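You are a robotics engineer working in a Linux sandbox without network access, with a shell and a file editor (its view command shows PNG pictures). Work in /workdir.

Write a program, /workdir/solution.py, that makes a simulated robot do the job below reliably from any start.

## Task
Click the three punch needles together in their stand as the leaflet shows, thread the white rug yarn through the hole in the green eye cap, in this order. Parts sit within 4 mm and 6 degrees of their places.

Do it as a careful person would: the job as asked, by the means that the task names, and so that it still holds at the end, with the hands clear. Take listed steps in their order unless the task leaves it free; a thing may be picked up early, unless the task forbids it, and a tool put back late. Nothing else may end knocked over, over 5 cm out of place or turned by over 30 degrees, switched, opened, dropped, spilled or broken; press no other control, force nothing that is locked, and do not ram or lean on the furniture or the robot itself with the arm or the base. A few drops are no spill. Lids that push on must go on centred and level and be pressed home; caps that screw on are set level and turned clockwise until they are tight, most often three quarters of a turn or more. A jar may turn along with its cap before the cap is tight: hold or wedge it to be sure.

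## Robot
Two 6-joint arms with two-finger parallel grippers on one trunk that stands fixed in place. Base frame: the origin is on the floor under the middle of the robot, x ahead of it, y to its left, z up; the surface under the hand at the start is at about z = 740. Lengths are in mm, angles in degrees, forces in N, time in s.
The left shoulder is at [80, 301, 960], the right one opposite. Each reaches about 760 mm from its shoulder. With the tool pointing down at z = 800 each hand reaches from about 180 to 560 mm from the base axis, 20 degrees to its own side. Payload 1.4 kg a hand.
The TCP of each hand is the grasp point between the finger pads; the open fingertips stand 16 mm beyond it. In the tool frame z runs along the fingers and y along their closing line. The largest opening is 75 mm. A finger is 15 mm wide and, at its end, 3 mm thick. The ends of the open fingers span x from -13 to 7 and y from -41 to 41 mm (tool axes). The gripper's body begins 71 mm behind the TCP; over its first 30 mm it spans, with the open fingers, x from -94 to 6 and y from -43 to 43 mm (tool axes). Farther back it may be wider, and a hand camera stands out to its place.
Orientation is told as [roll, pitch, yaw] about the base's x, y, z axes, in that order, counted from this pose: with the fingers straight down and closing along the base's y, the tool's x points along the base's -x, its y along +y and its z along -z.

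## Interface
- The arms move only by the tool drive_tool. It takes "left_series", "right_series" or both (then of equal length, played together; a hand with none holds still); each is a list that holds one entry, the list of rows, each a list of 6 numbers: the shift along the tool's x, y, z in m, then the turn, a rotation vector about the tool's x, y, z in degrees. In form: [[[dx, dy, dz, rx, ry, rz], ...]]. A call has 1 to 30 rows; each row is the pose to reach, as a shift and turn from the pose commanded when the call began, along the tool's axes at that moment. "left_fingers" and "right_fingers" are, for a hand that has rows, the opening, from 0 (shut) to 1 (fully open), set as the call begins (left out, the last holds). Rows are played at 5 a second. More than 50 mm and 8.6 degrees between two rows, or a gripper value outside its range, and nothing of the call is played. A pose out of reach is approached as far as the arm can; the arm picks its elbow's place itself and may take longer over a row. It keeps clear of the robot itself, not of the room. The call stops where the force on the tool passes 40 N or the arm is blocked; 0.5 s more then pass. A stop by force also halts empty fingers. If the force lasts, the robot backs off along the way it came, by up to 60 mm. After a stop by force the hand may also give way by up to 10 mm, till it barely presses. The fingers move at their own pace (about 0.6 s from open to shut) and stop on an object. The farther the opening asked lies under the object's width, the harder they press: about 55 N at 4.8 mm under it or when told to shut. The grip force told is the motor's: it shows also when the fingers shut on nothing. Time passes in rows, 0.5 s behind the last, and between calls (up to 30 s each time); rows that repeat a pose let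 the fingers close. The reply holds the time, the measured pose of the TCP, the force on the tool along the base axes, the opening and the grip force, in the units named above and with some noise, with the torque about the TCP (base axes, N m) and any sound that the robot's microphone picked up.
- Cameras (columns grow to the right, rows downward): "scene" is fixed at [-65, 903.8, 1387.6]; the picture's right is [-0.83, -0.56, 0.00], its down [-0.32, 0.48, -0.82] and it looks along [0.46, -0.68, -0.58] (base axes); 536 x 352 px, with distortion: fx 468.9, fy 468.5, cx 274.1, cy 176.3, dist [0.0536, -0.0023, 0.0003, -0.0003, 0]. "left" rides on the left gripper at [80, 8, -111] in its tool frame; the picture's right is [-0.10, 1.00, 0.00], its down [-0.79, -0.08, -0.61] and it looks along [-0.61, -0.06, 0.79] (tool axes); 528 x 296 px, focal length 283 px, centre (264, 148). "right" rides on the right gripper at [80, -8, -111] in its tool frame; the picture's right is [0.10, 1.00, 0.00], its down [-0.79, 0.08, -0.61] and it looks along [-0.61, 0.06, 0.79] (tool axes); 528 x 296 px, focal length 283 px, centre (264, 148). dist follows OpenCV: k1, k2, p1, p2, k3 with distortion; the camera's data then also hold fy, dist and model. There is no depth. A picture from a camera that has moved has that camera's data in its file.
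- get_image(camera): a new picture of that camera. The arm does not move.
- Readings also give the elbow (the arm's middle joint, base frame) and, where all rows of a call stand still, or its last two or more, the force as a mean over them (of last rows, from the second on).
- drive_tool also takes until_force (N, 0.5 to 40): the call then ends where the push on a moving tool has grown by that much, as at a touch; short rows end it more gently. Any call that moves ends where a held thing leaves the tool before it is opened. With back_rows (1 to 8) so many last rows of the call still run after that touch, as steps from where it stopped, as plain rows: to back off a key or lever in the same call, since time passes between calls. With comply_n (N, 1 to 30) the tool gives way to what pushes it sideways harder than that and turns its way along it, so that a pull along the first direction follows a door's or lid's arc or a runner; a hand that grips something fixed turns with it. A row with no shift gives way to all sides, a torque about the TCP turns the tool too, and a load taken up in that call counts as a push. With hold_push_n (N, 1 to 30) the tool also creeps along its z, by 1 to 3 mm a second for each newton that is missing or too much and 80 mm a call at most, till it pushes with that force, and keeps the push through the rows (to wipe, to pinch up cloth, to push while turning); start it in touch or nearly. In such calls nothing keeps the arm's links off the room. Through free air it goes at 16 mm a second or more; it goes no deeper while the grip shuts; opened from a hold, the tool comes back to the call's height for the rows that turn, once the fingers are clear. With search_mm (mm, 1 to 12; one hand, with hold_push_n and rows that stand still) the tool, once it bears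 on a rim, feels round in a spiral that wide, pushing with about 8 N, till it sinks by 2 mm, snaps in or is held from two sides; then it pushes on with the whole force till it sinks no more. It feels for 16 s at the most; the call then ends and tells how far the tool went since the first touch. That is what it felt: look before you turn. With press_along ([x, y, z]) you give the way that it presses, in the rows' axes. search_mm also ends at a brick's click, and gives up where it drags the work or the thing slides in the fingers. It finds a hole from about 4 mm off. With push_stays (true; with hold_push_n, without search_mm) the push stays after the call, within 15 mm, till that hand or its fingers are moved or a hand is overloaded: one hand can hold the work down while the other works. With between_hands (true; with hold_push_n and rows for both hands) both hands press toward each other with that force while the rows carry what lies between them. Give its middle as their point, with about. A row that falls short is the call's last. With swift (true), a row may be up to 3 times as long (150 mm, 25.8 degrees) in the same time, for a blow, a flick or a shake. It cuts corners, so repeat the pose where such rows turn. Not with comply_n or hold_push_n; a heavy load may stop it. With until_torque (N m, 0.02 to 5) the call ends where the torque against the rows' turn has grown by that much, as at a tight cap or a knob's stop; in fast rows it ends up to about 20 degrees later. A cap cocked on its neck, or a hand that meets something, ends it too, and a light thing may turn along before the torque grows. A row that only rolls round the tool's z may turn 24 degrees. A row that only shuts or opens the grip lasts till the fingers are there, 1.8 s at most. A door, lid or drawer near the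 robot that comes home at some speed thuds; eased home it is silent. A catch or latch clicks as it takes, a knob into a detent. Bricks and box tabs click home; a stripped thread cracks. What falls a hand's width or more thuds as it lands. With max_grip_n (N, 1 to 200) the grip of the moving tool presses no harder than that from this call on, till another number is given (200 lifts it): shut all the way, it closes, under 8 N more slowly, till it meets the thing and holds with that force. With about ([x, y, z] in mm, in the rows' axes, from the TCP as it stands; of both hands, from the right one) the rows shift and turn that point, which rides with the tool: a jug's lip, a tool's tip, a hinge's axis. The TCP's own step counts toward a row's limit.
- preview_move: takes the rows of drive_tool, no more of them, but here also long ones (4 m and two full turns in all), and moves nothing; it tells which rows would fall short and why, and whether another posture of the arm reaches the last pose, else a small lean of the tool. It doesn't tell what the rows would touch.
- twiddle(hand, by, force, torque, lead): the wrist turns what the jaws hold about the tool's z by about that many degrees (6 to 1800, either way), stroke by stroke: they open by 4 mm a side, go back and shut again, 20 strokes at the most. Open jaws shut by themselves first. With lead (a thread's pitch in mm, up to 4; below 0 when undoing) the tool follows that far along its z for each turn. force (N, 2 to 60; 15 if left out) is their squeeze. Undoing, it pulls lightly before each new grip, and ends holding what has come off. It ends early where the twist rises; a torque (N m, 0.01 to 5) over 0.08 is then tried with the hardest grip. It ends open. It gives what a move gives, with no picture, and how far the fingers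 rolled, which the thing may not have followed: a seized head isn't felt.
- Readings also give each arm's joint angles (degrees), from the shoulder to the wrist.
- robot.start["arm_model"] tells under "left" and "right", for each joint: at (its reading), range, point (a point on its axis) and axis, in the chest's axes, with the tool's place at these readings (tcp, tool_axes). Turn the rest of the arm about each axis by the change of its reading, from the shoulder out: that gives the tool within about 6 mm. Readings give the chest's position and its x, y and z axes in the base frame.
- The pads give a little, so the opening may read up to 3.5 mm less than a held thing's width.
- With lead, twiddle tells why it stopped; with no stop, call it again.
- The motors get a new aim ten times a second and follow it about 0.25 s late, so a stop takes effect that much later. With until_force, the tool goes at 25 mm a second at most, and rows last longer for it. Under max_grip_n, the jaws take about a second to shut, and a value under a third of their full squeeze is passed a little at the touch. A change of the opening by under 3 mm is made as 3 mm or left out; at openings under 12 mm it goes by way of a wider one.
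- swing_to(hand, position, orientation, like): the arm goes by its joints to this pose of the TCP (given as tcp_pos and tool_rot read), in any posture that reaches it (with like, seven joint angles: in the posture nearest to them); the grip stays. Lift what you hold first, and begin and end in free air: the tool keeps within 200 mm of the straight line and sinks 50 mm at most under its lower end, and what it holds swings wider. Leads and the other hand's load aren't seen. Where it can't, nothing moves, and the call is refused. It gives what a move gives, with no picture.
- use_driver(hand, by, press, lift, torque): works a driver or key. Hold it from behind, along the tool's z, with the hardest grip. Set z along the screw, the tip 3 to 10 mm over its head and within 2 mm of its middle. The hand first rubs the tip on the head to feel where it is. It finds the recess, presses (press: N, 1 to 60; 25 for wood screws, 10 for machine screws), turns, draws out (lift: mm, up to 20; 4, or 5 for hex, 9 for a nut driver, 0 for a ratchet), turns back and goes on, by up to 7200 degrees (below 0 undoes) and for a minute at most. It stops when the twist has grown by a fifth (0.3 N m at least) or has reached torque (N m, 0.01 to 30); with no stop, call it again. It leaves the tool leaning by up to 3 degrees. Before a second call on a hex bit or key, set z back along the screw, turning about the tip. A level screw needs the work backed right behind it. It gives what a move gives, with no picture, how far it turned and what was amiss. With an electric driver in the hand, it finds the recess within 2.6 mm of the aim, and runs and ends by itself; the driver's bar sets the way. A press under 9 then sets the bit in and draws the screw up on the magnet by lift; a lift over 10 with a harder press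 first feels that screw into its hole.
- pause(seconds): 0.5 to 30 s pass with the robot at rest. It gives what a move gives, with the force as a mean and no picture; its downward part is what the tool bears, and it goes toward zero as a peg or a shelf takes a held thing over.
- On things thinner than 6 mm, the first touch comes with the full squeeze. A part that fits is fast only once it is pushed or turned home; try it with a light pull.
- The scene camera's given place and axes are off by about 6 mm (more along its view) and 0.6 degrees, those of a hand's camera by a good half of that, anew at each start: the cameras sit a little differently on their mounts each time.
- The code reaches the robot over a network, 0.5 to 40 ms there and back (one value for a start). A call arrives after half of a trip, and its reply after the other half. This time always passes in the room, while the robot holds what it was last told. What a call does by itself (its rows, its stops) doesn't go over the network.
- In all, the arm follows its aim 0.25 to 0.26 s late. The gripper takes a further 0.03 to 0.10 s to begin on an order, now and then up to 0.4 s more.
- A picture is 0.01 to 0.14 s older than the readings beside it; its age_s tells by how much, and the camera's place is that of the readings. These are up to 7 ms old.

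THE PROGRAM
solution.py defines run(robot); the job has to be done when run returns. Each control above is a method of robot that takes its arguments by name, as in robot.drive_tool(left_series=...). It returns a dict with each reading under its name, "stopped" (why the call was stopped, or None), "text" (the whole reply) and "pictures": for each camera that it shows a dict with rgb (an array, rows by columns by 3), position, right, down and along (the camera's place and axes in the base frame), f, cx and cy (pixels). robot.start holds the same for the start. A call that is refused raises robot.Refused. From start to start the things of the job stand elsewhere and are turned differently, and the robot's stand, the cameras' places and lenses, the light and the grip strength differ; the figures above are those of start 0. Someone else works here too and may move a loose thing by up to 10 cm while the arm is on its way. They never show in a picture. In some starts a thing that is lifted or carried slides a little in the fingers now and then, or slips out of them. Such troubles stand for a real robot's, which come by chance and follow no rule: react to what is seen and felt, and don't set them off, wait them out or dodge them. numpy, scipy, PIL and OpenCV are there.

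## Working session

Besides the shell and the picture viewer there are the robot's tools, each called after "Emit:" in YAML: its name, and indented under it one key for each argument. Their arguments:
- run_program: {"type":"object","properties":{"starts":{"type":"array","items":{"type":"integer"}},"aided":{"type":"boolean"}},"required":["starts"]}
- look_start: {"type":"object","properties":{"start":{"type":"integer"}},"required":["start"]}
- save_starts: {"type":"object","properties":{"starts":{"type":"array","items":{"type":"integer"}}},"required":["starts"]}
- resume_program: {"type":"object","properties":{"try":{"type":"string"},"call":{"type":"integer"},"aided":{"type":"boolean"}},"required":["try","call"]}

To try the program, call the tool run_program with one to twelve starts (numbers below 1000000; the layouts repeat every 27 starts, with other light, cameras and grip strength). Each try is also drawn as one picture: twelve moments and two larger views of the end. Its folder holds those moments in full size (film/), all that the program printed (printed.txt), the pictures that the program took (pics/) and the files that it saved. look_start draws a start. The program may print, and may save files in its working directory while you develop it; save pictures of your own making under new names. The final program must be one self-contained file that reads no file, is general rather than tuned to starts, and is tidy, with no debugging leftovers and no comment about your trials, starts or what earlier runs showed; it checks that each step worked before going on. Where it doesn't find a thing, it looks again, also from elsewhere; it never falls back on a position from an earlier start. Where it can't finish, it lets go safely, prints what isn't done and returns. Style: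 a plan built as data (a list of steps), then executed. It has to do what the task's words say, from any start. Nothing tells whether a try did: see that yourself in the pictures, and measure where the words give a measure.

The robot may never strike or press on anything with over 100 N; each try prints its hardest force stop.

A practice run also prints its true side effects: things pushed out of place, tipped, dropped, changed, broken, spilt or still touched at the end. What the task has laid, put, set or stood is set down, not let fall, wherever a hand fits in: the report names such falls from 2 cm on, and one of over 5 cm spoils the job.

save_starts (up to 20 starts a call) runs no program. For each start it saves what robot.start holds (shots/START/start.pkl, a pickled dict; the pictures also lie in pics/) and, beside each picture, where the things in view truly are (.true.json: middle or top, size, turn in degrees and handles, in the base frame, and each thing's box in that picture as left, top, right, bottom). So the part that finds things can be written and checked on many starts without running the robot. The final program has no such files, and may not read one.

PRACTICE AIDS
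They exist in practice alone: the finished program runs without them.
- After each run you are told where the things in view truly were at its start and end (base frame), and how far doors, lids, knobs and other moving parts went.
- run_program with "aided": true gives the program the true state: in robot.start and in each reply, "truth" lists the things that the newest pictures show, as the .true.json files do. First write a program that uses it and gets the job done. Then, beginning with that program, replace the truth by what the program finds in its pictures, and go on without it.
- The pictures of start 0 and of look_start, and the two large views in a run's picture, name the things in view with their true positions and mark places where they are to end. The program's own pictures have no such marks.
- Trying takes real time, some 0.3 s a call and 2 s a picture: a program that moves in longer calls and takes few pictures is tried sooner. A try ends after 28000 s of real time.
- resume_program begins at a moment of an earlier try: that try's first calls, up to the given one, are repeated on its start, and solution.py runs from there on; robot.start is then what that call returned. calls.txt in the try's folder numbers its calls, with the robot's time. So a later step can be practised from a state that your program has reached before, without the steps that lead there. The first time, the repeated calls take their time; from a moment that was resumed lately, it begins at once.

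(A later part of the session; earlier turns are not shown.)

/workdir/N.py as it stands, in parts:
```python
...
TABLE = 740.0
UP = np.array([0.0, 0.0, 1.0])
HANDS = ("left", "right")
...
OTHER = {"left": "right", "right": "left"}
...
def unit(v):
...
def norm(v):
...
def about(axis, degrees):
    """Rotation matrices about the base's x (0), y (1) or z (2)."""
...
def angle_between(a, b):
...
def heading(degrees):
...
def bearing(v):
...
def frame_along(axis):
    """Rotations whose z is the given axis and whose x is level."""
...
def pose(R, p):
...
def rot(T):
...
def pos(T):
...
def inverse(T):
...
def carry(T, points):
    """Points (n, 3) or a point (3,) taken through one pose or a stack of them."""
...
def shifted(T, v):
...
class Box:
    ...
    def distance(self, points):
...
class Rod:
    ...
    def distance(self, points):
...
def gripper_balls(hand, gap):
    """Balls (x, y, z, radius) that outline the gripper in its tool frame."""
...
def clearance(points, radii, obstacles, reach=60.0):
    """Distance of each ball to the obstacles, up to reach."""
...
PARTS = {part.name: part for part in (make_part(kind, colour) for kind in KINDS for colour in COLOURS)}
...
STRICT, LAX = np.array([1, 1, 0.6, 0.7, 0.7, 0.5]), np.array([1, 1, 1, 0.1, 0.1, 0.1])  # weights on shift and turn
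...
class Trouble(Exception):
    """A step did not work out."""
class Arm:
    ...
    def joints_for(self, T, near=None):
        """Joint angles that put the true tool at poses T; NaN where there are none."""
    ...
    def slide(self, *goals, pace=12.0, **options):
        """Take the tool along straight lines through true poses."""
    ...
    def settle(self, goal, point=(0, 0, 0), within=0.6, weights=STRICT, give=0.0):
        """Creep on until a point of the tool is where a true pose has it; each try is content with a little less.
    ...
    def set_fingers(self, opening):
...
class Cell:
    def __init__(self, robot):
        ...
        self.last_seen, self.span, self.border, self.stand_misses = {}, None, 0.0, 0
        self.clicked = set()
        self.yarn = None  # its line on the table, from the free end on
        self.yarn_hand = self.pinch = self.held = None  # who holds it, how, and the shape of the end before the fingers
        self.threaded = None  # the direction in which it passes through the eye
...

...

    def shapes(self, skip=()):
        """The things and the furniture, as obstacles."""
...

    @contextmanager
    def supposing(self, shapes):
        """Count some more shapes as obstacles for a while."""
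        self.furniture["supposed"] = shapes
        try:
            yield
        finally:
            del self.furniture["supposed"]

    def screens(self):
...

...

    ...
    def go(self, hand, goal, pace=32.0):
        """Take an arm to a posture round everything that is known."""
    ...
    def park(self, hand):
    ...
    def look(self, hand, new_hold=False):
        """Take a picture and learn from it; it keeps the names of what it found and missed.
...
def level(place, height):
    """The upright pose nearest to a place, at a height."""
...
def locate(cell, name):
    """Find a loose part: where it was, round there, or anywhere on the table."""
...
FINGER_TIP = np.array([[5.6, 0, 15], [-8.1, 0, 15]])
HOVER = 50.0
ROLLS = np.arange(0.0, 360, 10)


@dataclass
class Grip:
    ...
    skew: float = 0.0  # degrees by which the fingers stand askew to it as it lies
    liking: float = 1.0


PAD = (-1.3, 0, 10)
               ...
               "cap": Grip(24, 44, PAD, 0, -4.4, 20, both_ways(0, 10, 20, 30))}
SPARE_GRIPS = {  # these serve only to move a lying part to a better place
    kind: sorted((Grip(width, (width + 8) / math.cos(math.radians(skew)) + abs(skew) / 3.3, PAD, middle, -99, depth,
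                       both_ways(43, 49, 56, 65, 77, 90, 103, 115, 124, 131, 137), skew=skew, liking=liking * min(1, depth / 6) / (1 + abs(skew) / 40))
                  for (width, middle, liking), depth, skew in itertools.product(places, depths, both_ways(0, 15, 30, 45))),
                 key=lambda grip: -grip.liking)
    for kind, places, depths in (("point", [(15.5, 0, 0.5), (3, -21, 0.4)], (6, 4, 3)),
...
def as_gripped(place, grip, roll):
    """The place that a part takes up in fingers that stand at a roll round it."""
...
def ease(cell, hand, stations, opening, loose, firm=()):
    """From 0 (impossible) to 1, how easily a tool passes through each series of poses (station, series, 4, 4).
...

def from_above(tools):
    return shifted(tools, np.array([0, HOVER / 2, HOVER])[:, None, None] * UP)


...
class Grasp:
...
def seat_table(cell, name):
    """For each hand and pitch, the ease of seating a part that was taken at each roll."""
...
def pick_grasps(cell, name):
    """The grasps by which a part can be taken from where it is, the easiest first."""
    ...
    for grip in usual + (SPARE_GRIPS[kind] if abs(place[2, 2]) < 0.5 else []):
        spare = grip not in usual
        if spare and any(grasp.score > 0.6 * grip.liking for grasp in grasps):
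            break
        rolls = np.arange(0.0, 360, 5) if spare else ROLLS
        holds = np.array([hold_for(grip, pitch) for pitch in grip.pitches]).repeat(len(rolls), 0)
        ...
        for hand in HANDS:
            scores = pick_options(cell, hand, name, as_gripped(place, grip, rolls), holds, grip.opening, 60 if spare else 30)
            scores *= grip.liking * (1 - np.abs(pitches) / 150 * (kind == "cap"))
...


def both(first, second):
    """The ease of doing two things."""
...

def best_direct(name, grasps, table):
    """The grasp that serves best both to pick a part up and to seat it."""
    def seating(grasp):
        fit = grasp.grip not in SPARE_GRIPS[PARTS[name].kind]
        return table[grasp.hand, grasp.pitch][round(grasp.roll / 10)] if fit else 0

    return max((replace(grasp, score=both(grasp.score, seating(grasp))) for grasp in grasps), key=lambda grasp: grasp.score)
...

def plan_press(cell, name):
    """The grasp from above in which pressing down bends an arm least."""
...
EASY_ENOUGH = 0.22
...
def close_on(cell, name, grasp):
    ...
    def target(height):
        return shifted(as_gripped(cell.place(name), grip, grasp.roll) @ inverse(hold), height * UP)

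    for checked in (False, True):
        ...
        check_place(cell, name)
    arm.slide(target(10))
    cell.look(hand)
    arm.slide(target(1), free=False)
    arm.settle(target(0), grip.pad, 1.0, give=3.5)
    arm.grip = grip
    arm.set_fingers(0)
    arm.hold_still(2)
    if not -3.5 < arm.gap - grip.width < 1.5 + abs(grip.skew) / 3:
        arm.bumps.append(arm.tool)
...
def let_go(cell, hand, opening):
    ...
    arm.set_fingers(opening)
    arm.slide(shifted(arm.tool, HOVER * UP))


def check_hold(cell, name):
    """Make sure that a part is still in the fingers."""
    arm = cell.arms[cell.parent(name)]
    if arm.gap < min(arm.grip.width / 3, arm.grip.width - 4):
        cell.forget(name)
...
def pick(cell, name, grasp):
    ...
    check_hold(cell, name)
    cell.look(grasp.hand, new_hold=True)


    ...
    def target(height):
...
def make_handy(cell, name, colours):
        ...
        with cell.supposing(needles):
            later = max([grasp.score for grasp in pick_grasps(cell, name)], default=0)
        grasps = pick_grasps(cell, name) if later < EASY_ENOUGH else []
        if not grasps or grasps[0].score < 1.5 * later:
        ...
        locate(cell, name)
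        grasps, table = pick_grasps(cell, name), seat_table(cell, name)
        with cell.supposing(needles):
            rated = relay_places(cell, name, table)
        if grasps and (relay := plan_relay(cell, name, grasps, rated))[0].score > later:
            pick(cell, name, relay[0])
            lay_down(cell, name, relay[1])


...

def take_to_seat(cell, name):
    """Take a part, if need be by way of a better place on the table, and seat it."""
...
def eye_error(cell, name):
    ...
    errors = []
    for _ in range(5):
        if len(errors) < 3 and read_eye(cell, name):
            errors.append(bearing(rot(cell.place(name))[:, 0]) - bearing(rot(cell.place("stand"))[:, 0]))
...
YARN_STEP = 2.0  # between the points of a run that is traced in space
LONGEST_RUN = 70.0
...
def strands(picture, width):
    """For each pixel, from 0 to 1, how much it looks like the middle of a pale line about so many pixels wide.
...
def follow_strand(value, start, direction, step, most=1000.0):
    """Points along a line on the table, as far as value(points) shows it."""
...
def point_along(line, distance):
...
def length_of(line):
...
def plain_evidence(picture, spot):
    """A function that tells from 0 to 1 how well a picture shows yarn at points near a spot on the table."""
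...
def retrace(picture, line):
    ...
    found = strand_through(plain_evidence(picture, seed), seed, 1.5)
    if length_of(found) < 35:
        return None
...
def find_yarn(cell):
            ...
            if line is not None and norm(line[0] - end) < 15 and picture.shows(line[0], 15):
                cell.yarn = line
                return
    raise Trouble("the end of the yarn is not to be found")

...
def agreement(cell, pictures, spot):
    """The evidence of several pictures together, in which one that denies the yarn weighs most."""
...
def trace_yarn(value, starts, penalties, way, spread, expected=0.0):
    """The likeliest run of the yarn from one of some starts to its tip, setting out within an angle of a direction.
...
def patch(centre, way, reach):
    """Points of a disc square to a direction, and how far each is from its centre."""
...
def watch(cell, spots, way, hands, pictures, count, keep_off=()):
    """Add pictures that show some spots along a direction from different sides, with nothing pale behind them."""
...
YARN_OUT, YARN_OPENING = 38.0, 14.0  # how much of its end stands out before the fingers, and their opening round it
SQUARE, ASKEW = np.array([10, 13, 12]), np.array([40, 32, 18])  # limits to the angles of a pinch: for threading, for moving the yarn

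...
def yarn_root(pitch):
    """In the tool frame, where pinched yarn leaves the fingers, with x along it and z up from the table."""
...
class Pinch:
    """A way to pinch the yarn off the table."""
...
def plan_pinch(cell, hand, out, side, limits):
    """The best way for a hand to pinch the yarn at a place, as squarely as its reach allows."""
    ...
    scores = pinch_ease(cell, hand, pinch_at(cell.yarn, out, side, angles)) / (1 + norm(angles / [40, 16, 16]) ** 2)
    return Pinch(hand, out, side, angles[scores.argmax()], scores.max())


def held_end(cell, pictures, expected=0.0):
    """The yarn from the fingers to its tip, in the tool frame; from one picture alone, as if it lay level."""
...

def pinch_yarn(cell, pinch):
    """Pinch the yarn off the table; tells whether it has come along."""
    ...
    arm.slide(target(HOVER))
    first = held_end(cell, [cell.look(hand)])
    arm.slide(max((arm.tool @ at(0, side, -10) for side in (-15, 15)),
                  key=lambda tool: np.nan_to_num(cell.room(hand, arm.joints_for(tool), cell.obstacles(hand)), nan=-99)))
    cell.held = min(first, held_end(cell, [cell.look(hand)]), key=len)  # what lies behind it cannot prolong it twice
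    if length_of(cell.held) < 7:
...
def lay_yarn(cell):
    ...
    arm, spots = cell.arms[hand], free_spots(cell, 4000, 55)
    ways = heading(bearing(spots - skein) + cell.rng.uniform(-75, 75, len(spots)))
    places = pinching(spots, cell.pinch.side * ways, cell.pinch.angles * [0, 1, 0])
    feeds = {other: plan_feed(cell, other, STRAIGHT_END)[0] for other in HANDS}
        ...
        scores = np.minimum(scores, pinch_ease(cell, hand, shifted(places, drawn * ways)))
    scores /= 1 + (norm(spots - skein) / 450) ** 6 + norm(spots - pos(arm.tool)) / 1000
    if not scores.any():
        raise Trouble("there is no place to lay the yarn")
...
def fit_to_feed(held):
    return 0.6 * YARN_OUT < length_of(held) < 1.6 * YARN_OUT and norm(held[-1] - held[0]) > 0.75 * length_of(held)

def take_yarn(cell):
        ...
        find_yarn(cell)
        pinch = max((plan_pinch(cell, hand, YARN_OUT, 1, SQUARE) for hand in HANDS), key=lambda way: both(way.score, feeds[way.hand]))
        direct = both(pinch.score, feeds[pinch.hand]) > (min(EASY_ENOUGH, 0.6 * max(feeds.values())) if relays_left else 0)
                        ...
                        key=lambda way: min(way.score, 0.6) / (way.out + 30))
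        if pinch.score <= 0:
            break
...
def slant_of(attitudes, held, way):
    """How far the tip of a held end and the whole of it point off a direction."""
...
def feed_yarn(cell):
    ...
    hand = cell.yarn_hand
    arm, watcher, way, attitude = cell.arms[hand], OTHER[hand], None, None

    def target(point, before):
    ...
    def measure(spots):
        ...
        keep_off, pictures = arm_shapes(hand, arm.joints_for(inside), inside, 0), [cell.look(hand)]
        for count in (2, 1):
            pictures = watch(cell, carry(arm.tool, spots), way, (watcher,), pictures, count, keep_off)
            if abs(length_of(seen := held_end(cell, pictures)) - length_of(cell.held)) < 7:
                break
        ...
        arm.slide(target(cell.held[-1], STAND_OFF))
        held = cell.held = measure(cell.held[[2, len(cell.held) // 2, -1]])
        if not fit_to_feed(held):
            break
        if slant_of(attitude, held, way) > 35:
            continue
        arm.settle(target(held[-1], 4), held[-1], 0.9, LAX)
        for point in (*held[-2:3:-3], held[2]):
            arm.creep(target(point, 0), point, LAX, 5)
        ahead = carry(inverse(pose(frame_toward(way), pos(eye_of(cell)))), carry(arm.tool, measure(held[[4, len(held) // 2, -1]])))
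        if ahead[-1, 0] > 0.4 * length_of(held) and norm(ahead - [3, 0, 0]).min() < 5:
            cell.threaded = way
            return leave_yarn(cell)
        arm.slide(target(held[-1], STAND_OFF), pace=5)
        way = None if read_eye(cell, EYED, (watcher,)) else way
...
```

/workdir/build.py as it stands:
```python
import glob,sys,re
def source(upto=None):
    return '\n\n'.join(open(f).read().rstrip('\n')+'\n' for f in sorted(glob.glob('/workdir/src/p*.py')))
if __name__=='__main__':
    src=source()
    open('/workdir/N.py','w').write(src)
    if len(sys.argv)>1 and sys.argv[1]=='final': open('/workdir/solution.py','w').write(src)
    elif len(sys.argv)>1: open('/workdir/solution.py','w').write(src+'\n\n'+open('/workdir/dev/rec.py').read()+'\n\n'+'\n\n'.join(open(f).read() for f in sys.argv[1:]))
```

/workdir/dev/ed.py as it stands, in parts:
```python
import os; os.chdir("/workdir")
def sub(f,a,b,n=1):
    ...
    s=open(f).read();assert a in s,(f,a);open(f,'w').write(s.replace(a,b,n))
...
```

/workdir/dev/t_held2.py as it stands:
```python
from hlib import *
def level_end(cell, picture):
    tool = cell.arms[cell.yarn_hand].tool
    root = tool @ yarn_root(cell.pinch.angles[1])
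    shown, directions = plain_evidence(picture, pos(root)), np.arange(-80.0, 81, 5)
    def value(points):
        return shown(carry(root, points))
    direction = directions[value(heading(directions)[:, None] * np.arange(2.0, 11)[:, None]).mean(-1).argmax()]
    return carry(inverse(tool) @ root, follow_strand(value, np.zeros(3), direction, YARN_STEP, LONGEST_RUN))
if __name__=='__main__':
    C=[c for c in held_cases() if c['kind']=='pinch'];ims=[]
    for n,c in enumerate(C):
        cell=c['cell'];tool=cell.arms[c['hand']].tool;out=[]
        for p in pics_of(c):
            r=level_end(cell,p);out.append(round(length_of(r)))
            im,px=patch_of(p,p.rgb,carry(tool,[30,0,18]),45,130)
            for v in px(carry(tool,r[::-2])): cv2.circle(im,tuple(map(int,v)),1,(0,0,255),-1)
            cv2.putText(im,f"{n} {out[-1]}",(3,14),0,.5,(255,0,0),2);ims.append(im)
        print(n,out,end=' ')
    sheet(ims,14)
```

View /workdir/v/m.png

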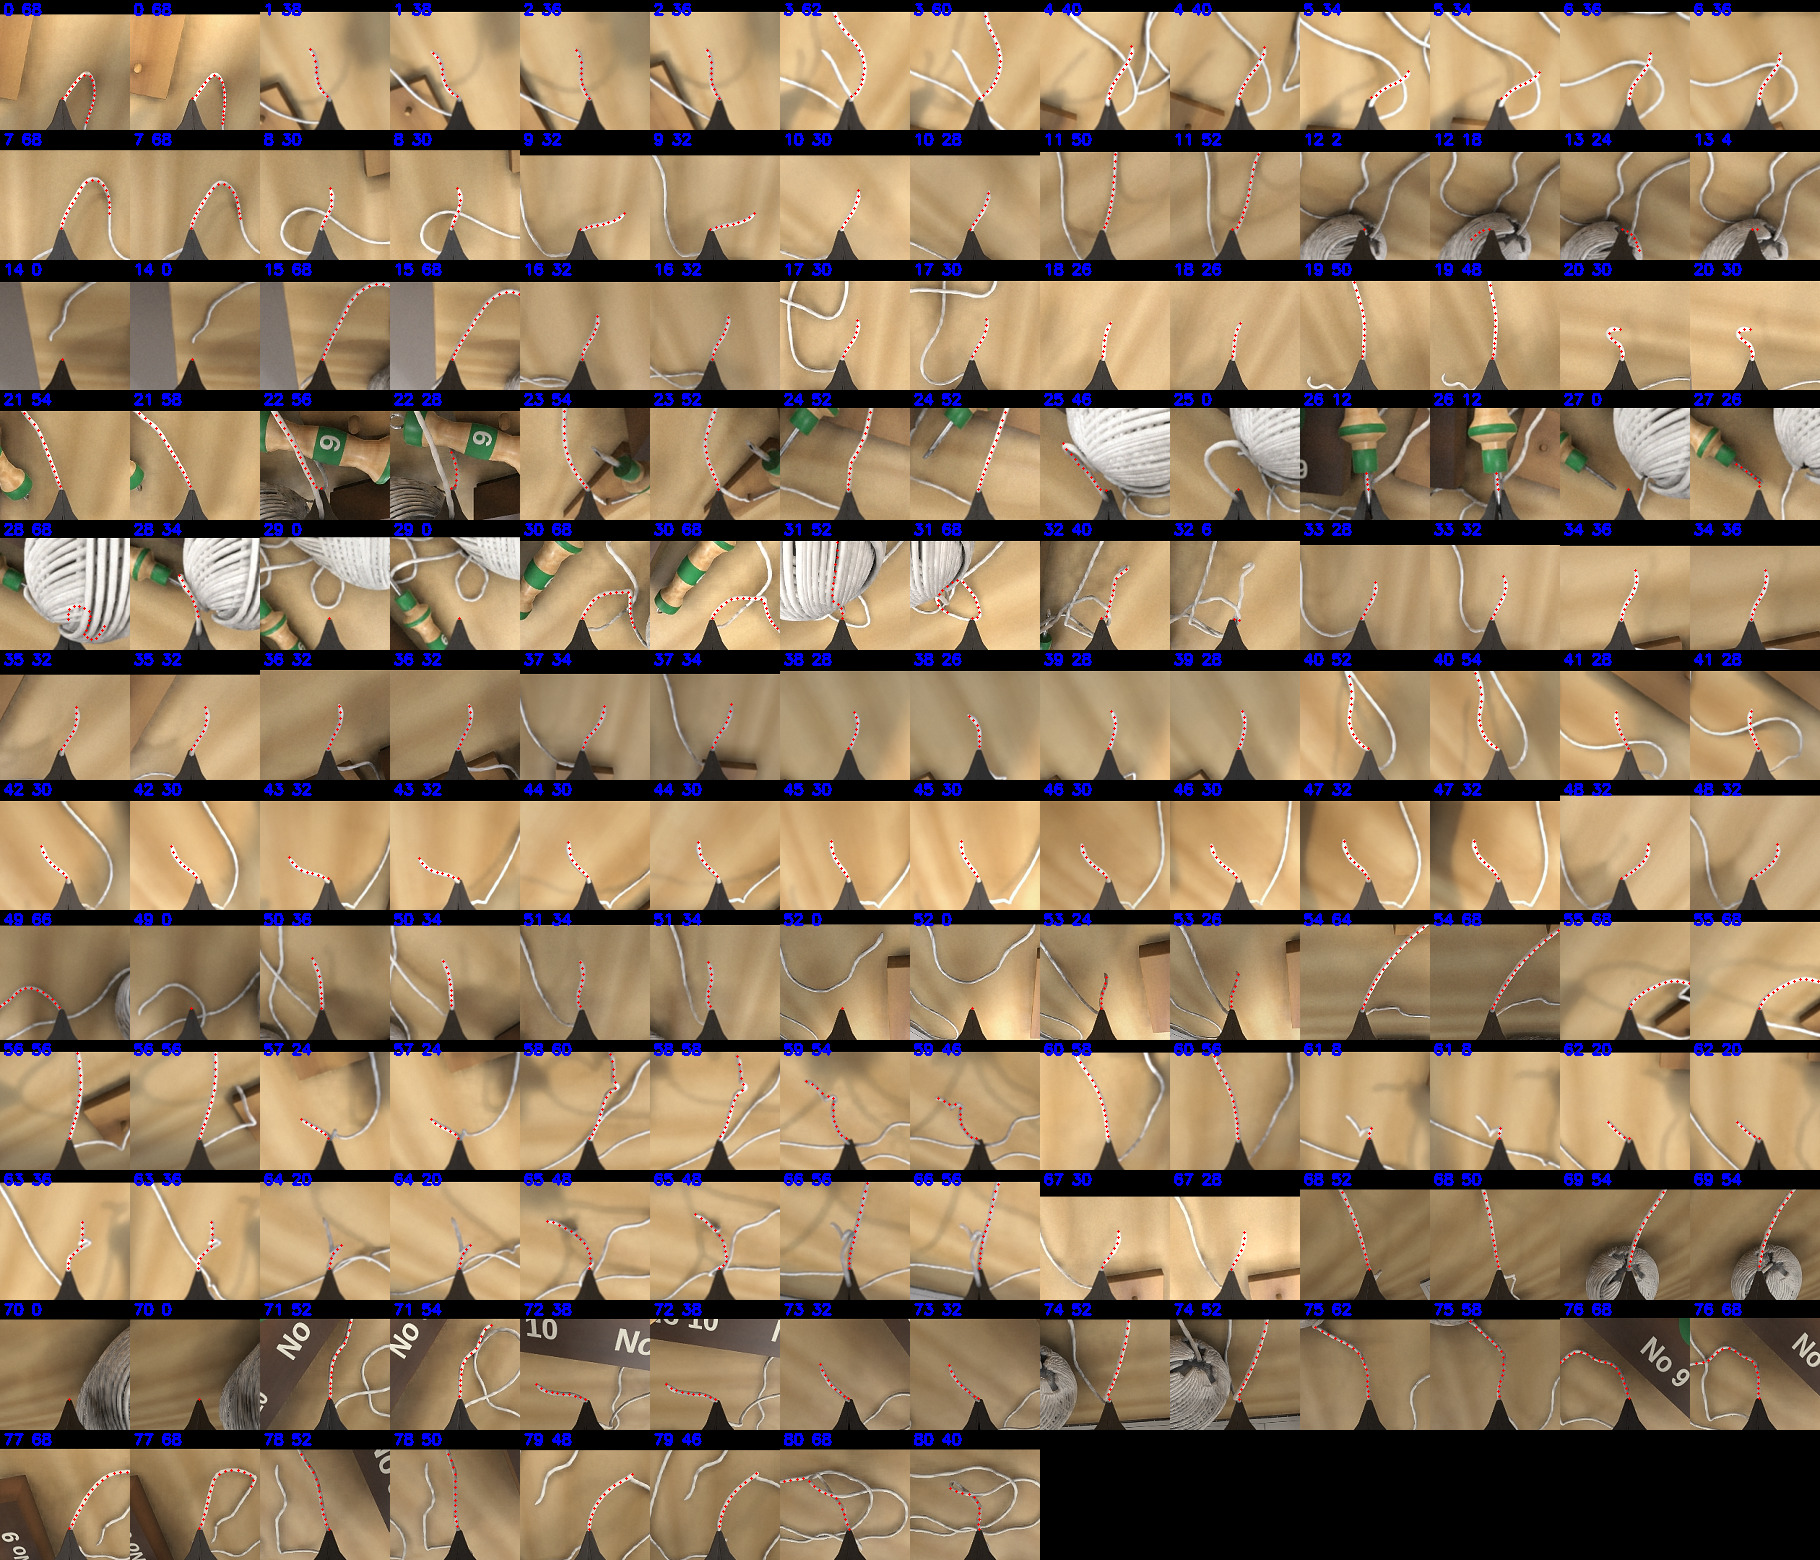

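```bash
cd /workdir/runs && for d in 037_start26 035_start26 035_start20 035_start8 035_start15 035_start17; do echo == $d; grep -v "^ *fingers\|checkpoint\|look [0-9]" $d/log.txt | grep -A3 ">pinch_yarn\|^ *pinch " | grep -v "^--" | cut -c1-110 | head -24; done; grep -n "EYE_\|^BLOCK\|^STAND" ../src/p4*.py | head
```

```text
== 037_start26
   pinch left 38.0 1 [-2.  5. 18.] 0.43
   pinch left 38.0 -1 [ 27.   1. -15.] 0.25
   pinch left 70 1 [  3. -22.  16.] 0.17
   pinch left 70 -1 [ -6.  23. -16.] 0.0
   pinch right 38.0 1 [-21. -12.  14.] 0.31
   pinch right 38.0 -1 [-28.   8. -10.] 0.47
   pinch right 70 1 [-10. -32.   6.] 0.2
   pinch right 110 1 [ 25.   9. -15.] 0.04
   pinch right 160 1 [-16.   9. -17.] 0.39
   pinch right 160 -1 [ -0. -25.  14.] 0.22
   pinch right 220 1 [ 34. -31. -13.] 0.16
  >pinch_yarn [call 698]
     held 5 54mm [[3.9, 1.0, 15.9], [24.5, 16.2, 18.6], [1.2, 24.2, 16.7]] in eye frame [[-399.0, -210.2, -103
  >lay_yarn [call 725]
     feed left 0.61 ('out', 6)
   pinch left 38.0 1 [-0.  0.  0.] 1.0
   pinch right 38.0 1 [-0. -0. -0.] 1.0
  >pinch_yarn [call 751]
     held 16 20mm [[6.7, -0.0, 14.0], [14.8, -5.8, 13.3], [24.4, -7.7, 14.2]] in eye frame [[-425.9, -103.0, -
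  >lay_yarn [call 773]
     feed left 0.61 ('out', 3)
   pinch left 38.0 1 [ 2. -0.  0.] 1.0
   pinch right 38.0 1 [0. 0. 0.] 1.0
  >pinch_yarn [call 797]
== 035_start26
  >pinch_yarn [call 697]
     trace 1 0mm [[0.0, 0.0, 0.0], [0.0, 0.0, 0.0], [0.0, 0.0, 0.0]]
  >lay_yarn [call 724]
     feed left 0.31 ('in', 41)
  >pinch_yarn [call 747]
     trace 1 0mm [[0.0, 0.0, 0.0], [0.0, 0.0, 0.0], [0.0, 0.0, 0.0]]
  >lay_yarn [call 768]
     feed left 0.31 ('in', 2)
  >pinch_yarn [call 790]
     trace 45 49mm [[-0.0, 0.7, -0.0], [22.0, 5.1, -9.0], [44.0, 14.0, -14.0]]
  >lay_yarn [call 817]
     feed left 0.37 ('in', 60)
  >pinch_yarn [call 829]
     trace 23 30mm [[0.0, 0.8, -0.0], [11.0, 7.5, -4.5], [22.0, 14.0, -13.9]]
  >lay_yarn [call 852]
     feed left 0.31 ('in', 43)
  >pinch_yarn [call 880]
     trace 46 50mm [[0.0, 0.7, -0.0], [23.0, 7.4, -11.0], [45.0, 12.0, -14.0]]
  >lay_yarn [call 906]
     feed left 0.35 ('in', 49)
  >pinch_yarn [call 927]
     trace 22 29mm [[0.0, -1.3, 0.6], [11.0, -7.0, -6.3], [21.0, -12.3, -13.8]]
>feed_yarn [call 949]
   trace 22 29mm [[0.0, -0.9, 0.6], [11.0, -6.5, -7.0], [21.0, -12.3, -13.8]]
== 035_start20
  >pinch_yarn [call 962]
     trace 33 36mm [[0.0, 0.7, 0.0], [16.0, 5.0, -4.7], [32.0, 8.0, -12.0]]
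>feed_yarn [call 983]
   trace 33 35mm [[0.0, 0.7, 0.0], [16.0, 5.5, -2.2], [32.0, 7.5, -9.5]]
  >pinch_yarn [call 1014]
     trace 14 16mm [[0.0, 0.7, -0.0], [7.0, 2.1, -5.0], [13.0, 3.0, -9.0]]
  >lay_yarn [call 1039]
     feed left 0.52 ('in', 47)
  >pinch_yarn [call 1118]
     trace 33 36mm [[0.0, 0.7, -0.0], [16.0, 5.3, -7.0], [32.0, 5.0, -14.0]]
  >lay_yarn [call 1143]
     feed left 0.57 ('in', 45)
  >pinch_yarn [call 1155]
     trace 53 57mm [[0.0, -1.4, -0.7], [26.0, -9.0, -11.0], [52.0, -5.5, -13.8]]
  >lay_yarn [call 1179]
     feed left 0.56 ('in', 45)
  >pinch_yarn [call 1187]
     trace 32 35mm [[-0.0, -0.7, 0.6], [16.0, -3.6, -6.0], [31.0, -3.0, -14.0]]
>feed_yarn [call 1210]
   trace 34 37mm [[0.0, -0.7, 0.7], [17.0, -3.0, -6.0], [33.0, -1.0, -14.0]]
  >pinch_yarn [call 1255]
     trace 31 36mm [[0.0, -0.8, 0.6], [15.0, -9.0, -7.0], [30.0, -12.0, -14.0]]
>feed_yarn [call 1279]
   trace 31 36mm [[-0.0, -0.8, 0.6], [15.0, -9.0, -7.0], [30.0, -12.0, -14.0]]
== 035_start8
  >pinch_yarn [call 810]
     trace 27 28mm [[-0.0, 0.2, 0.7], [13.0, 4.5, -3.5], [26.0, 7.0, -4.5]]
>feed_yarn [call 834]
   trace 31 33mm [[0.0, 0.7, 0.7], [15.0, 4.8, -3.0], [30.0, 5.0, -10.3]]
  >pinch_yarn [call 1033]
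     trace 38 41mm [[0.0, -0.0, 0.0], [19.0, -1.0, -8.5], [37.0, -2.0, -14.0]]
  >lay_yarn [call 1058]
     feed left 0.7 ('in', 10)
  >pinch_yarn [call 1078]
     trace 42 47mm [[0.0, 0.2, 0.7], [21.0, 5.9, -4.5], [41.0, 14.0, -14.0]]
  >lay_yarn [call 1101]
     feed left 0.69 ('in', 4)
  >pinch_yarn [call 1111]
     trace 1 0mm [[0.0, 0.0, 0.0], [0.0, 0.0, 0.0], [0.0, 0.0, 0.0]]
  >lay_yarn [call 1131]
     feed left 0.7 ('in', 17)
  >pinch_yarn [call 1150]
     trace 43 48mm [[0.0, 0.2, -0.0], [21.0, 3.0, -8.5], [42.0, 13.8, -14.0]]
  >lay_yarn [call 1173]
     feed left 0.7 ('in', 34)
  >pinch_yarn [call 1186]
     trace 1 0mm [[0.0, 0.0, 0.0], [0.0, 0.0, 0.0], [0.0, 0.0, 0.0]]
  >lay_yarn [call 1207]
     feed left 0.7 ('in', 35)
== 035_start15
  >pinch_yarn [call 822]
     trace 12 12mm [[-0.0, 1.5, -0.7], [6.0, 3.7, -1.5], [11.0, 4.5, -1.5]]
  >lay_yarn [call 855]
     feed left 0.93 ('out', 63)
  >pinch_yarn [call 886]
     trace 1 0mm [[0.0, 0.0, 0.0], [0.0, 0.0, 0.0], [0.0, 0.0, 0.0]]
  >lay_yarn [call 909]
     feed left 0.94 ('out', 72)
  >pinch_yarn [call 921]
     trace 1 0mm [[0.0, 0.0, 0.0], [0.0, 0.0, 0.0], [0.0, 0.0, 0.0]]
  >lay_yarn [call 946]
     feed left 0.97 ('out', 71)
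  >pinch_yarn [call 1001]
     trace 1 0mm [[0.0, 0.0, 0.0], [0.0, 0.0, 0.0], [0.0, 0.0, 0.0]]
  >lay_yarn [call 1025]
     feed left 0.96 ('out', 72)
  >pinch_yarn [call 1058]
    TROUBLE the right arm stopped short
  TROUBLE the right arm stopped short
PRINT Could not take the end of the yarn: the right arm stopped short
  >pinch_yarn [call 1109]
     trace 39 43mm [[0.0, 0.7, 0.0], [19.0, 4.1, -9.5], [38.0, 10.3, -14.0]]
  >lay_yarn [call 1129]
     feed left 0.98 ('out', 71)
== 035_start17
  >pinch_yarn [call 680]
     trace 33 36mm [[-0.0, 0.2, 0.0], [16.0, 4.6, -5.0], [32.0, 4.5, -13.8]]
>feed_yarn [call 704]
   trace 34 37mm [[-0.0, 0.7, -0.0], [17.0, 5.3, -7.0], [33.0, 6.5, -14.0]]
  >pinch_yarn [call 724]
     trace 39 42mm [[0.0, 0.0, -0.0], [19.0, 3.8, -5.0], [38.0, 4.2, -14.0]]
>feed_yarn [call 747]
   trace 39 42mm [[-0.0, 0.0, 0.0], [19.0, 3.8, -5.0], [38.0, 4.2, -14.0]]
  >pinch_yarn [call 767]
     trace 34 38mm [[0.0, 0.8, -0.0], [17.0, 6.8, -4.0], [33.0, 5.5, -13.8]]
>feed_yarn [call 791]
   trace 34 38mm [[0.0, 0.8, 0.0], [17.0, 7.3, -2.0], [33.0, 5.5, -12.8]]
  >pinch_yarn [call 810]
     trace 35 39mm [[0.0, 0.7, 0.2], [17.0, 8.3, -4.0], [34.0, 9.5, -13.3]]
>feed_yarn [call 832]
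   trace 35 40mm [[-0.0, 0.2, 0.0], [17.0, 8.6, -2.5], [34.0, 9.5, -13.3]]
3:STAND_SIZE = np.array([240.0, 90.0, 46.0])
4:STAND_TOP = TABLE + STAND_SIZE[2]
5:BLOCK_SIZE = np.array([160.0, 48.0, 40.0])
9:EYE_CENTRE, EYE_RADIUS = 13.0, 5.5
57:STAND = Thing("stand", "stand", "", [Drum(colour, 0, 0, radius, "disc", HOLES[colour], bare=bare) for colour in COLOURS
78:    middle, scale = picture.project(carry(place, EYE_CENTRE * UP)), 0.4 * picture.f[0] / norm(picture.local(pos(place)))
87:    ring = EYE_CENTRE * UP + EYE_RADIUS * heading(np.arange(-50.0, 231, 10))[:, [2, 0, 1]]
```

```bash
cd /workdir && cat > /tmp/e1.py <<'E'
import sys;sys.path.insert(0,'/workdir/dev')
from ed import *
# ---- yarn
between('pc','def held_end(','def pinch_yarn(','''def level_end(cell, picture):
    """The yarn from the fingers to its tip, in the tool frame, as if it stood out level."""
    root = yarn_root(cell.pinch.angles[1])
    place, directions = cell.arms[cell.yarn_hand].tool @ root, np.arange(-80.0, 81, 5)
    shown = plain_evidence(picture, pos(place))

    def value(points):
        return shown(carry(place, points))

    direction = directions[value(heading(directions)[:, None] * np.arange(2.0, 11)[:, None]).mean(-1).argmax()]
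    return carry(root, follow_strand(value, np.zeros(3), direction, YARN_STEP, LONGEST_RUN))


def held_end(cell, pictures, expected):
    """The yarn from the fingers to its tip, in the tool frame, from several pictures."""
    tool = cell.arms[cell.yarn_hand].tool
    root = tool @ yarn_root(cell.pinch.angles[1])
    value = agreement(cell, pictures, carry(root, [15, 0, 0]))
    starts, off = patch(pos(root), rot(root)[:, 0], 3)
    return carry(inverse(tool), trace_yarn(value, starts, 0.15 * off**2, rot(root)[:, 0], 60, expected))


''')
sub('pc','first = held_end(cell, [cell.look(hand)])','first = level_end(cell, cell.look(hand))')
sub('pc','min(first, held_end(cell, [cell.look(hand)]), key=len)','min(first, level_end(cell, cell.look(hand)), key=len)')
sub('pc','np.array([10, 13, 12]), np.array([40, 32, 18])','np.array([25, 20, 18]), np.array([40, 32, 18])')
sub('pc','''    return Pinch(hand, out, side, angles[scores.argmax()], scores.max())
''','''    own = point_along(cell.yarn, out + np.arange(-9.0, 24, 2))
    strays = np.sum((norm(cell.strands - own[8]) < 10) & (norm(cell.strands[:, None] - own).min(-1) > 3.5))
    return Pinch(hand, out, side, angles[scores.argmax()], scores.max() / (1 + (strays / 3) ** 2))
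''')
sub('pc','''    ways = heading(bearing(spots - skein) + cell.rng.uniform(-75, 75, len(spots)))
''','''    ways = heading(bearing(spots - skein) + cell.rng.uniform(-65, 65, len(spots)))
''')
sub('pc','''    scores /= 1 + (norm(spots - skein) / 450) ** 6 + norm(spots - pos(arm.tool)) / 1000
''','''    reach, travel = norm(spots - skein), spots - 50 * ways - pos(arm.tool) * [1, 1, 0] - TABLE * UP
    scores *= (2 + np.sum(unit(travel) * ways, -1)) / (1 + (reach / 450) ** 6 + (150 / reach) ** 3 + norm(travel) / 1000)
''')
sub('pc','''    return 0.6 * YARN_OUT < length_of(held) < 1.6 * YARN_OUT and norm''','''    return 0.6 * YARN_OUT < length_of(held) < 1.23 * YARN_OUT and norm''')
between('pc','''        pinch = max((plan_pinch(cell, hand, YARN_OUT, 1, SQUARE)''','''        if pinch.score <= 0:''','''        farthest = length_of(cell.yarn) - 10
        outs = np.unique(np.minimum(YARN_OUT + np.array([-5, 0, 5]), farthest))
        pinch = max((plan_pinch(cell, hand, out, 1, SQUARE) for hand in HANDS for out in outs),
                    key=lambda way: both(way.score, feeds[way.hand]) / (1 + abs(way.out - YARN_OUT) / 25))
        wanted = min(EASY_ENOUGH, 0.4 * max(feeds.values())) if relays_left else 0
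        direct = pinch.out > 0.75 * YARN_OUT and both(pinch.score, feeds[pinch.hand]) > wanted
        if not direct:
            outs = np.unique(np.minimum([YARN_OUT, 55, 75, 110, 160, 220], farthest))
            pinch = max((plan_pinch(cell, *way, ASKEW) for way in itertools.product(HANDS, outs, (1, -1))),
                        key=lambda way: min(way.score, 0.6) / (way.out + 30))
''')
sub('pc','''    arm, watcher, way, attitude = cell.arms[hand], OTHER[hand], None, None
''','''    arm, watcher, way, attitude, length = cell.arms[hand], OTHER[hand], None, None, length_of(cell.held)
''')
sub('pc','''        for count in (2, 1):
            pictures = watch(cell, carry(arm.tool, spots), way, (watcher,), pictures, count, keep_off)
            if abs(length_of(seen := held_end(cell, pictures)) - length_of(cell.held)) < 7:''','''        for count in (2, 1, 1):
            pictures = watch(cell, carry(arm.tool, spots), way, (watcher,), pictures, count, keep_off)
            if abs(length_of(seen := held_end(cell, pictures, length)) - length) < 7:''')
sub('pc','''    for _ in range(5):
        if way is None or slant''','''    for attempt in range(5):
        if way is None or slant''')
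sub('pc','''        held = cell.held = measure(cell.held[[2, len(cell.held) // 2, -1]])
        if not fit_to_feed(held):
            break
        if slant_of(attitude, held, way) > 35:
            continue
        arm.settle(target(held[-1], 4), held[-1], 0.9, LAX)
        for point in (*held[-2:3:-3], held[2]):
''','''        held = measure(cell.held[[2, len(cell.held) // 2, -1]])
        if not fit_to_feed(held):
            if attempt >= 2:
                break
            way = None
            continue
        cell.held = held
        if slant_of(attitude, held, way) > 35:
            continue
        for before, within in ((7, 1.5), (3, 0.9)):
            arm.settle(target(held[-1], before), held[-1], within, LAX)
        for point in (*held[-2:3:-3], held[2]):
''')
sub('pb','    if length_of(found) < 35:','    if length_of(found) < 24:')
sub('pb','''                cell.yarn = line
                return
''','''                spots = line[0] + np.array(list(itertools.product(range(-90, 91, 2), range(-90, 91, 2), [0])))
                cell.yarn, cell.strands = line, spots[plain_evidence(picture, line[0])(spots) > 0.5]
                return
''')
sub('p7','''        self.yarn = None  # its line on the table, from the free end on
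''','''        self.yarn = self.strands = None  # its line on the table from the free end on, and all spots near there with yarn
''')
# ---- parts
sub('pa','''    if not -3.5 < arm.gap - grip.width < 1.5 + abs(grip.skew) / 3:''','''    if not max(grip.width - 3.5, 1) < arm.gap < grip.width + 1.5 + abs(grip.skew) / 3:''')
sub('pa','''arm.gap < min(arm.grip.width / 3, arm.grip.width - 4):''','''arm.gap < arm.grip.width / 3:''')
sub('p9','''def from_above(tools):
    return shifted(tools, np.array([0, HOVER / 2, HOVER])[:, None, None] * UP)
''','''def raised(tools, height):
    """Tool poses on the way up from others, which begins square to the closing line of the fingers."""
    jaws = rot(tools)[..., 1]
    return shifted(tools, min(height, CLEAR) * unit(UP - jaws * jaws[..., 2:]) + max(height - CLEAR, 0) * UP)


def from_above(tools):
    return np.array([raised(tools, height) for height in (0, CLEAR, HOVER)])
''')
sub('p9','HOVER = 50.0\n','CLEAR, HOVER = 22.0, 50.0  # so far up the fingers are off a lying part, and so far they wait over it\n')
sub('p9','''    liking: float = 1.0
''','''    liking: float = 1.0
    spare: bool = False  # it serves only to move a lying part to a better place
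''')
sub('p9','''SPARE_GRIPS = {  # these serve only to move a lying part to a better place
''','''SPARE_GRIPS = {
''')
sub('p9','''skew=skew, liking=liking * min(1, depth / 6) / (1 + abs(skew) / 40))''','''
                       skew=skew, liking=liking * min(1, depth / 6) / (1 + abs(skew) / 40), spare=True)''')
sub('p9','131, 137), \n','131, 137),\n')
sub('p9','''        spare = grip not in usual
        if spare and any''','''        if grip.spare and any''')
sub('p9','5) if spare else ROLLS','5) if grip.spare else ROLLS')
sub('p9','60 if spare else 30','60 if grip.spare else 30')
sub('p9','''        fit = grasp.grip not in SPARE_GRIPS[PARTS[name].kind]
        return table[grasp.hand, grasp.pitch][round(grasp.roll / 10)] if fit else 0
''','''        return 0 if grasp.grip.spare else table[grasp.hand, grasp.pitch][round(grasp.roll / 10)]
''')
sub('p9','def best_direct(name, grasps, table):','def best_direct(grasps, table):')
sub('pa','best_direct(name, grasps, table)','best_direct(grasps, table)')
sub('pa','''        return shifted(as_gripped(cell.place(name), grip, grasp.roll) @ inverse(hold), height * UP)
''','''        return raised(as_gripped(cell.place(name), grip, grasp.roll) @ inverse(hold), height)
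''')
sub('pa','''    arm.slide(target(10))
    cell.look(hand)
    arm.slide(target(1), free=False)
    arm.settle(target(0), grip.pad, 1.0, give=3.5)
''','''    arm.slide(*[target(CLEAR)] * grip.spare, target(10))
    cell.look(hand)
    arm.slide(target(1), free=False)
    arm.settle(target(-1.5 * grip.spare), grip.pad, 1.0, give=3.5 + 1.5 * grip.spare)
''')
sub('pa','''    arm.slide(shifted(arm.tool, HOVER * UP))


def check_hold''','''    arm.slide(*from_above(arm.tool)[1:])


def check_hold''')
sub('pa','''    cell.look(grasp.hand, new_hold=True)
''','''    cell.look(grasp.hand, new_hold=True)
''')
sub('p7','''    @contextmanager
    def supposing(self, shapes):
        """Count some more shapes as obstacles for a while."""
        self.furniture["supposed"] = shapes
        try:
            yield
        finally:
            del self.furniture["supposed"]
''','''    @contextmanager
    def supposing(self, shapes, name="supposed"):
        """For a while, count some more shapes as obstacles, or others for a piece of furniture."""
        real, self.furniture = self.furniture, {**self.furniture, name: shapes}
        try:
            yield
        finally:
            self.furniture = real
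''')
sub('p7','''        self.clicked = set()
''','''        self.clicked, self.shoved = set(), False
''')
sub('p9','''def plan_press(cell, name):''','''def plan_shove(cell, hand, way, moved):
    """The ease of pushing the point block with shut fingers to another place, and the pose in which they meet it."""
    block, count = cell.furniture["point block"][0], 3000
    face = (pos(block.place) - way * np.abs(way @ rot(block.place)) @ block.size / 2 * 1) if False else None
''' if False else '''def plan_shove(cell, hand, way, moved):
    """The ease of pushing the point block along one of its axes with shut fingers, and the pose in which they meet it."""
    block, count = cell.furniture["point block"][0], 3000
    face = (pos(block.place) - way * (np.abs(way @ rot(block.place)) @ block.size) / 2) * [1, 1, 0] + TABLE * UP
    attitudes = frame_along(cell.rng.normal(size=(count, 3)) * [0.7, 0.7, 0] - UP) @ about(2, cell.rng.uniform(0, 360, count))
    balls = carry(pose(attitudes, np.zeros(3)), gripper_balls(hand, 0)[:, :3])
    heights = balls[..., 2] - balls[..., 2].min(-1, keepdims=True) + 9
    first = np.arange(count), np.argmax(balls @ way - 999 * (heights > block.size[2] + 5), -1)
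    tools = pose(attitudes, face + heights[first][:, None] * UP - balls[first])
    scores = ease(cell, hand, from_above(shifted(tools, -RUN_UP * way)), 0, cell.shapes()) * np.clip(2 - heights[first] / 25, 0.3, 1)
    with cell.supposing([moved], "point block"):
        scores = np.minimum(scores, ease(cell, hand, from_above(shifted(tools, (SHOVE - RUN_UP) * way)), 0, cell.shapes()))
    return scores.max(), tools[scores.argmax()]


def plan_press(cell, name):''')
sub('p9','ROLLS = np.arange(0.0, 360, 10)\n','ROLLS = np.arange(0.0, 360, 10)\nSHOVE, RUN_UP = 36.0, 12.0  # how far the point block may be pushed, and from how far the fingers set out to it\n')
sub('pa','''def take_to_seat(cell, name):''','''def shove_block(cell, name, grasps):
    """Push the point block a little aside, once, if that makes a part beside it much easier to take; tells whether it did."""
    block, present, offers = cell.furniture["point block"][0], best_score(grasps), []
    if cell.shoved or present > 0.15 or not 3 < block.distance(pos(cell.place(name))) < 90:
        return False
    corners = np.array(list(itertools.product(np.linspace(-0.5, 0.5, 25), np.linspace(-0.5, 0.5, 7), [-0.3]))) * block.size
    for way in np.vstack([rot(block.place).T[:2], -rot(block.place).T[:2]]):
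        moved = Box(shifted(block.place, SHOVE * way), block.size)
        spots = carry(moved.place, corners)
        if clearance(spots[block.distance(spots) > 4], 0, cell.shapes(["point block"])).min() > 0:
            with cell.supposing([moved], "point block"):
                later = best_score(pick_grasps(cell, name))
            offers += [(*plan_shove(cell, hand, way, moved), later, hand, way, moved) for hand in HANDS if later > 2 * present]
    offers = [offer for offer in offers if offer[0] > 0.05]
    if not offers:
        return False
    _, tool, _, hand, way, moved = max(offers, key=lambda offer: both(2 * offer[0], offer[2]))
    arm = cell.arms[hand]
    cell.park(OTHER[hand])
    arm.set_fingers(0)
    cell.go(hand, arm.joints_for(raised(shifted(tool, -RUN_UP * way), HOVER)))
    cell.look(hand)
    arm.slide(*from_above(shifted(tool, -RUN_UP * way))[1::-1])
    cell.shoved, cell.furniture["point block"] = True, [moved]
    arm.slide(shifted(tool, SHOVE * way), free=False, pace=4)
    arm.slide(*from_above(shifted(tool, (SHOVE - RUN_UP) * way)))
    return True


def take_to_seat(cell, name):''')
sub('pa','''        grasps, table = pick_grasps(cell, name), seat_table(cell, name)
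        if not grasps:
            raise Trouble(f"no hand can get at the {name}")
''','''        grasps, table = pick_grasps(cell, name), seat_table(cell, name)
        if shove_block(cell, name, grasps):
            locate(cell, name)
            grasps = pick_grasps(cell, name)
        if not grasps:
            raise Trouble(f"no hand can get at the {name}")
''')
sub('p9','''def both(first, second):''','''def best_score(grasps):
    return grasps[0].score if grasps else 0


def both(first, second):''')
sub('pa','''            later = max([grasp.score for grasp in pick_grasps(cell, name)], default=0)
''','''            later = best_score(pick_grasps(cell, name))
''')
E
python3 /tmp/e1.py && python3 build.py && grep -n "supposing" src/*.py && sed -n 1,60p dev/t_why.py && grep -n "def carry" -A8 src/p1*.py && grep -n "def shifted" -A6 src/p1*.py && grep -n "point block" src/p8_a*.py
```

```text
src/p7_cell.py:79:    def supposing(self, shapes, name="supposed"):
src/p8_survey.py:290:    with cell.supposing([Box(last, STAND_SIZE + [200, 200, 230])]):
src/p9_grasps.py:230:    with cell.supposing([moved], "point block"):
src/pa_steps.py:188:        with cell.supposing(needles):
src/pa_steps.py:195:        with cell.supposing(needles):
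src/pa_steps.py:228:            with cell.supposing([moved], "point block"):
from ck import *
def cell_of(d):
    c=pickle.load(open(f'/workdir/runs/{d}/cell.pkl','rb'))
    for a in c.arms.values(): a.motor=PARK.copy()
    return c
def why(c,n,top=4):
    kind,place=PARTS[n].kind,c.place(n);rows=[]
    print(n,pos(place).round(),'axis',round(bearing(place[:3,2])),round(angle_between(place[:3,2],UP)))
    obs={k:[c.shape(k)] for k in c.known() if k!=n}|c.furniture
    for hand,grip in itertools.product(HANDS,[GRIPS[kind]]+SPARE_GRIPS[kind]):
        for pitch in grip.pitches:
            tools=as_gripped(place,grip,ROLLS)@inverse(hold_for(grip,pitch));lev=np.clip(1-np.abs(tools[:,2,1])/.866,0,1)
            q=c.arms[hand].joints_for(from_above(tools));jr=joint_room(q).min(0)
            balls=gripper_balls(hand,grip.opening);wanted=np.concatenate([np.clip(2.4-0.08*balls[:,2],1.2,10),np.full(12,20)])
            for k in np.flatnonzero((lev>0)&(jr>-1)):
                P,R=c.arm_balls(hand,q[:,k],balls);worst=(9,'',0,0)
                for name,sh in obs.items():
                    cl=clearance(P,R,sh,40);s=cl/(wanted+5)+.1;j=np.unravel_index(s.argmin(),s.shape)
                    worst=min(worst,(s.min(),name,j[1]-len(balls),cl.min()))
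                t=(1.4*c.rooms(hand,q[:,k],[],balls,21)/wanted-.4).min(0);tb=t.argmin();t=t.min()
                rows.append((min(jr[k]/16-.1,worst[0],t,1)*(lev[k] if min(jr[k]/16-.1,worst[0],t)>0 else 1),hand,grip.width,grip.depth,grip.skew,pitch,ROLLS[k],jr[k],q[0,k].round(),(round(t,2).item(),balls[tb,:3].round().tolist() if tb<len(balls) else tb-len(balls)),worst,grip.liking))
    for r in sorted(rows,key=lambda r:-r[0])[:top]: print('   %.2f %s w%s d%s k%s p%s r%.0f jr%.0f'%r[:8],r[8],'tab',r[9],'obs %.2f %s b%d %.0fmm'%r[10],'like %.2f'%r[11])
if __name__=='__main__':
    c=cell_of(sys.argv[1])
    for n in sys.argv[2:]: why(c,n)
104:def carry(T, points):
105-    """Points (n, 3) or a point (3,) taken through one pose or a stack of them."""
106-    points = np.asarray(points, float)
107-    if points.ndim == 1:
108-        return spin(rot(T), points) + pos(T)
109-    return points @ np.swapaxes(rot(T), -1, -2) + pos(T)[..., None, :]
110-
111-
112-def shifted(T, v):
112:def shifted(T, v):
113-    return pose(rot(T), pos(T) + v)
114-
115-
116-def rolled(place, degrees):
117-    return place @ pose(about(2, degrees), np.zeros(3))
118-
148:    furniture["point block"] = [Box(place @ at(z=BLOCK_SIZE[2] / 2), BLOCK_SIZE + [2, 2, 0])]
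149:    solid += furniture["point block"]
```

```bash
cd /workdir && export OMP_NUM_THREADS=1 OPENBLAS_NUM_THREADS=1 && python3 - <<'E'
import sys;sys.path.insert(0,'/workdir/dev')
from ed import *
sub('pa','''    block, present, offers = cell.furniture["point block"][0], best_score(grasps), []
    if cell.shoved or present > 0.15 or not 3 < block.distance(pos(cell.place(name))) < 90:''','''    block, spot, present, offers = cell.furniture["point block"][0], pos(cell.place(name)), best_score(grasps), []
    if cell.shoved or present > 0.15 or block.distance(spot) > 90 or spot[2] > TABLE + 30:''')
E
python3 build.py && cat > dev/t_shove2.py <<'E'
from t_shove import *
for d,c,n in cases():
    block=c.furniture['point block'][0];print(d,n,say(pick_grasps(c,n)),pos(c.place(n)).round(),pos(block.place).round(),round(bearing(rot(block.place)[:,0])))
    corners = np.array(list(itertools.product(np.linspace(-0.5, 0.5, 25), np.linspace(-0.5, 0.5, 7), [-0.3]))) * block.size
    for way in np.vstack([rot(block.place).T[:2], -rot(block.place).T[:2]]):
        t=time.time();moved = Box(shifted(block.place, SHOVE * way), block.size);spots = carry(moved.place, corners)
        free=clearance(spots[block.distance(spots) > 4], 0, c.shapes(["point block"])).min()
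        with c.supposing([moved], "point block"): g=pick_grasps(c,n)
        out=[plan_shove(c,h,way,moved) for h in HANDS]
        print('   ',way.round(1),f'free {free:.0f}',say(g),[(round(s,2),round(angle_between(T[:3,2],-UP)),round(c.arms[h].joints_for(T)[2]) if s else 0) for h,(s,T) in zip(HANDS,out)],round(time.time()-t,1))
E
cd dev && timeout 500 python3 t_shove2.py
```

```text
035_start10 blue point --- [552. 330. 748.] [552. 239. 760.] 94
    [-0.1  1.   0. ] free -6 --- [(np.float64(1.0), 31, 73), (np.float64(0.35), 45, 53)] 4.1
    [-1.  -0.1  0. ] free -6 0.26 l w15.5 d6 k0 p103 [(np.float64(0.47), 17, 71), (np.float64(0.0), 32, 0)] 0.7
    [ 0.1 -1.  -0. ] free 45 0.50 l w15.5 d6 k0 p115 [(np.float64(0.66), 42, 96), (np.float64(0.0), 47, 0)] 0.9
    [ 1.   0.1 -0. ] free 15 0.40 l w3 d6 k0 p115 [(np.float64(1.0), 44, 99), (np.float64(0.7), 59, 63)] 1.1
035_start14 green point --- [736. 417. 748.] [586. 342. 760.] 89
    [0. 1. 0.] free 60 0.00 l w3 d3 k15 p137 [(np.float64(1.0), 25, 67), (np.float64(0.0), 63, 0)] 3.8
    [-1.  0.  0.] free 51 0.04 l w3 d4 k0 p137 [(np.float64(0.45), 42, 76), (np.float64(0.0), 34, 0)] 3.5
    [-0. -1. -0.] free 60 --- [(np.float64(1.0), 29, 71), (np.float64(0.0), 24, 0)] 3.6
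    [ 1. -0. -0.] free 49 0.02 l w3 d4 k-30 p137 [(np.float64(1.0), 52, 114), (np.float64(0.0), 41, 0)] 3.7
035_start1 blue point 0.04 l w3 d4 k-45 p-49 [641. 485. 748.] [600. 406. 760.] 85
    [0.1 1.  0. ] free 1 --- [(np.float64(1.0), 42, 97), (np.float64(0.0), 11, 0)] 3.7
    [-1.   0.1  0. ] free 31 0.10 l w3 d4 k0 p-49 [(np.float64(0.41), 38, 65), (np.float64(0.0), 49, 0)] 2.6
    [-0.1 -1.  -0. ] free 51 0.17 l w15.5 d6 k-45 p-49 [(np.float64(0.43), 44, 75), (np.float64(0.0), 59, 0)] 1.6
    [ 1.  -0.1 -0. ] free -5 0.04 l w3 d4 k0 p-77 [(np.float64(1.0), 54, 122), (np.float64(0.0), 43, 0)] 4.1
035_start1 blue point 0.05 l w3 d4 k0 p-90 [654. 493. 748.] [600. 406. 760.] 85
    [0.1 1.  0. ] free 6 --- [(np.float64(1.0), 42, 97), (np.float64(0.0), 11, 0)] 4.2
    [-1.   0.1  0. ] free 31 0.08 l w3 d3 k0 p-77 [(np.float64(0.4), 38, 65), (np.float64(0.0), 49, 0)] 3.4
    [-0.1 -1.  -0. ] free 51 0.08 l w3 d3 k0 p-77 [(np.float64(0.57), 35, 67), (np.float64(0.0), 59, 0)] 3.2
    [ 1.  -0.1 -0. ] free -2 0.05 l w3 d4 k0 p-90 [(np.float64(1.0), 54, 122), (np.float64(0.0), 43, 0)] 3.9
```

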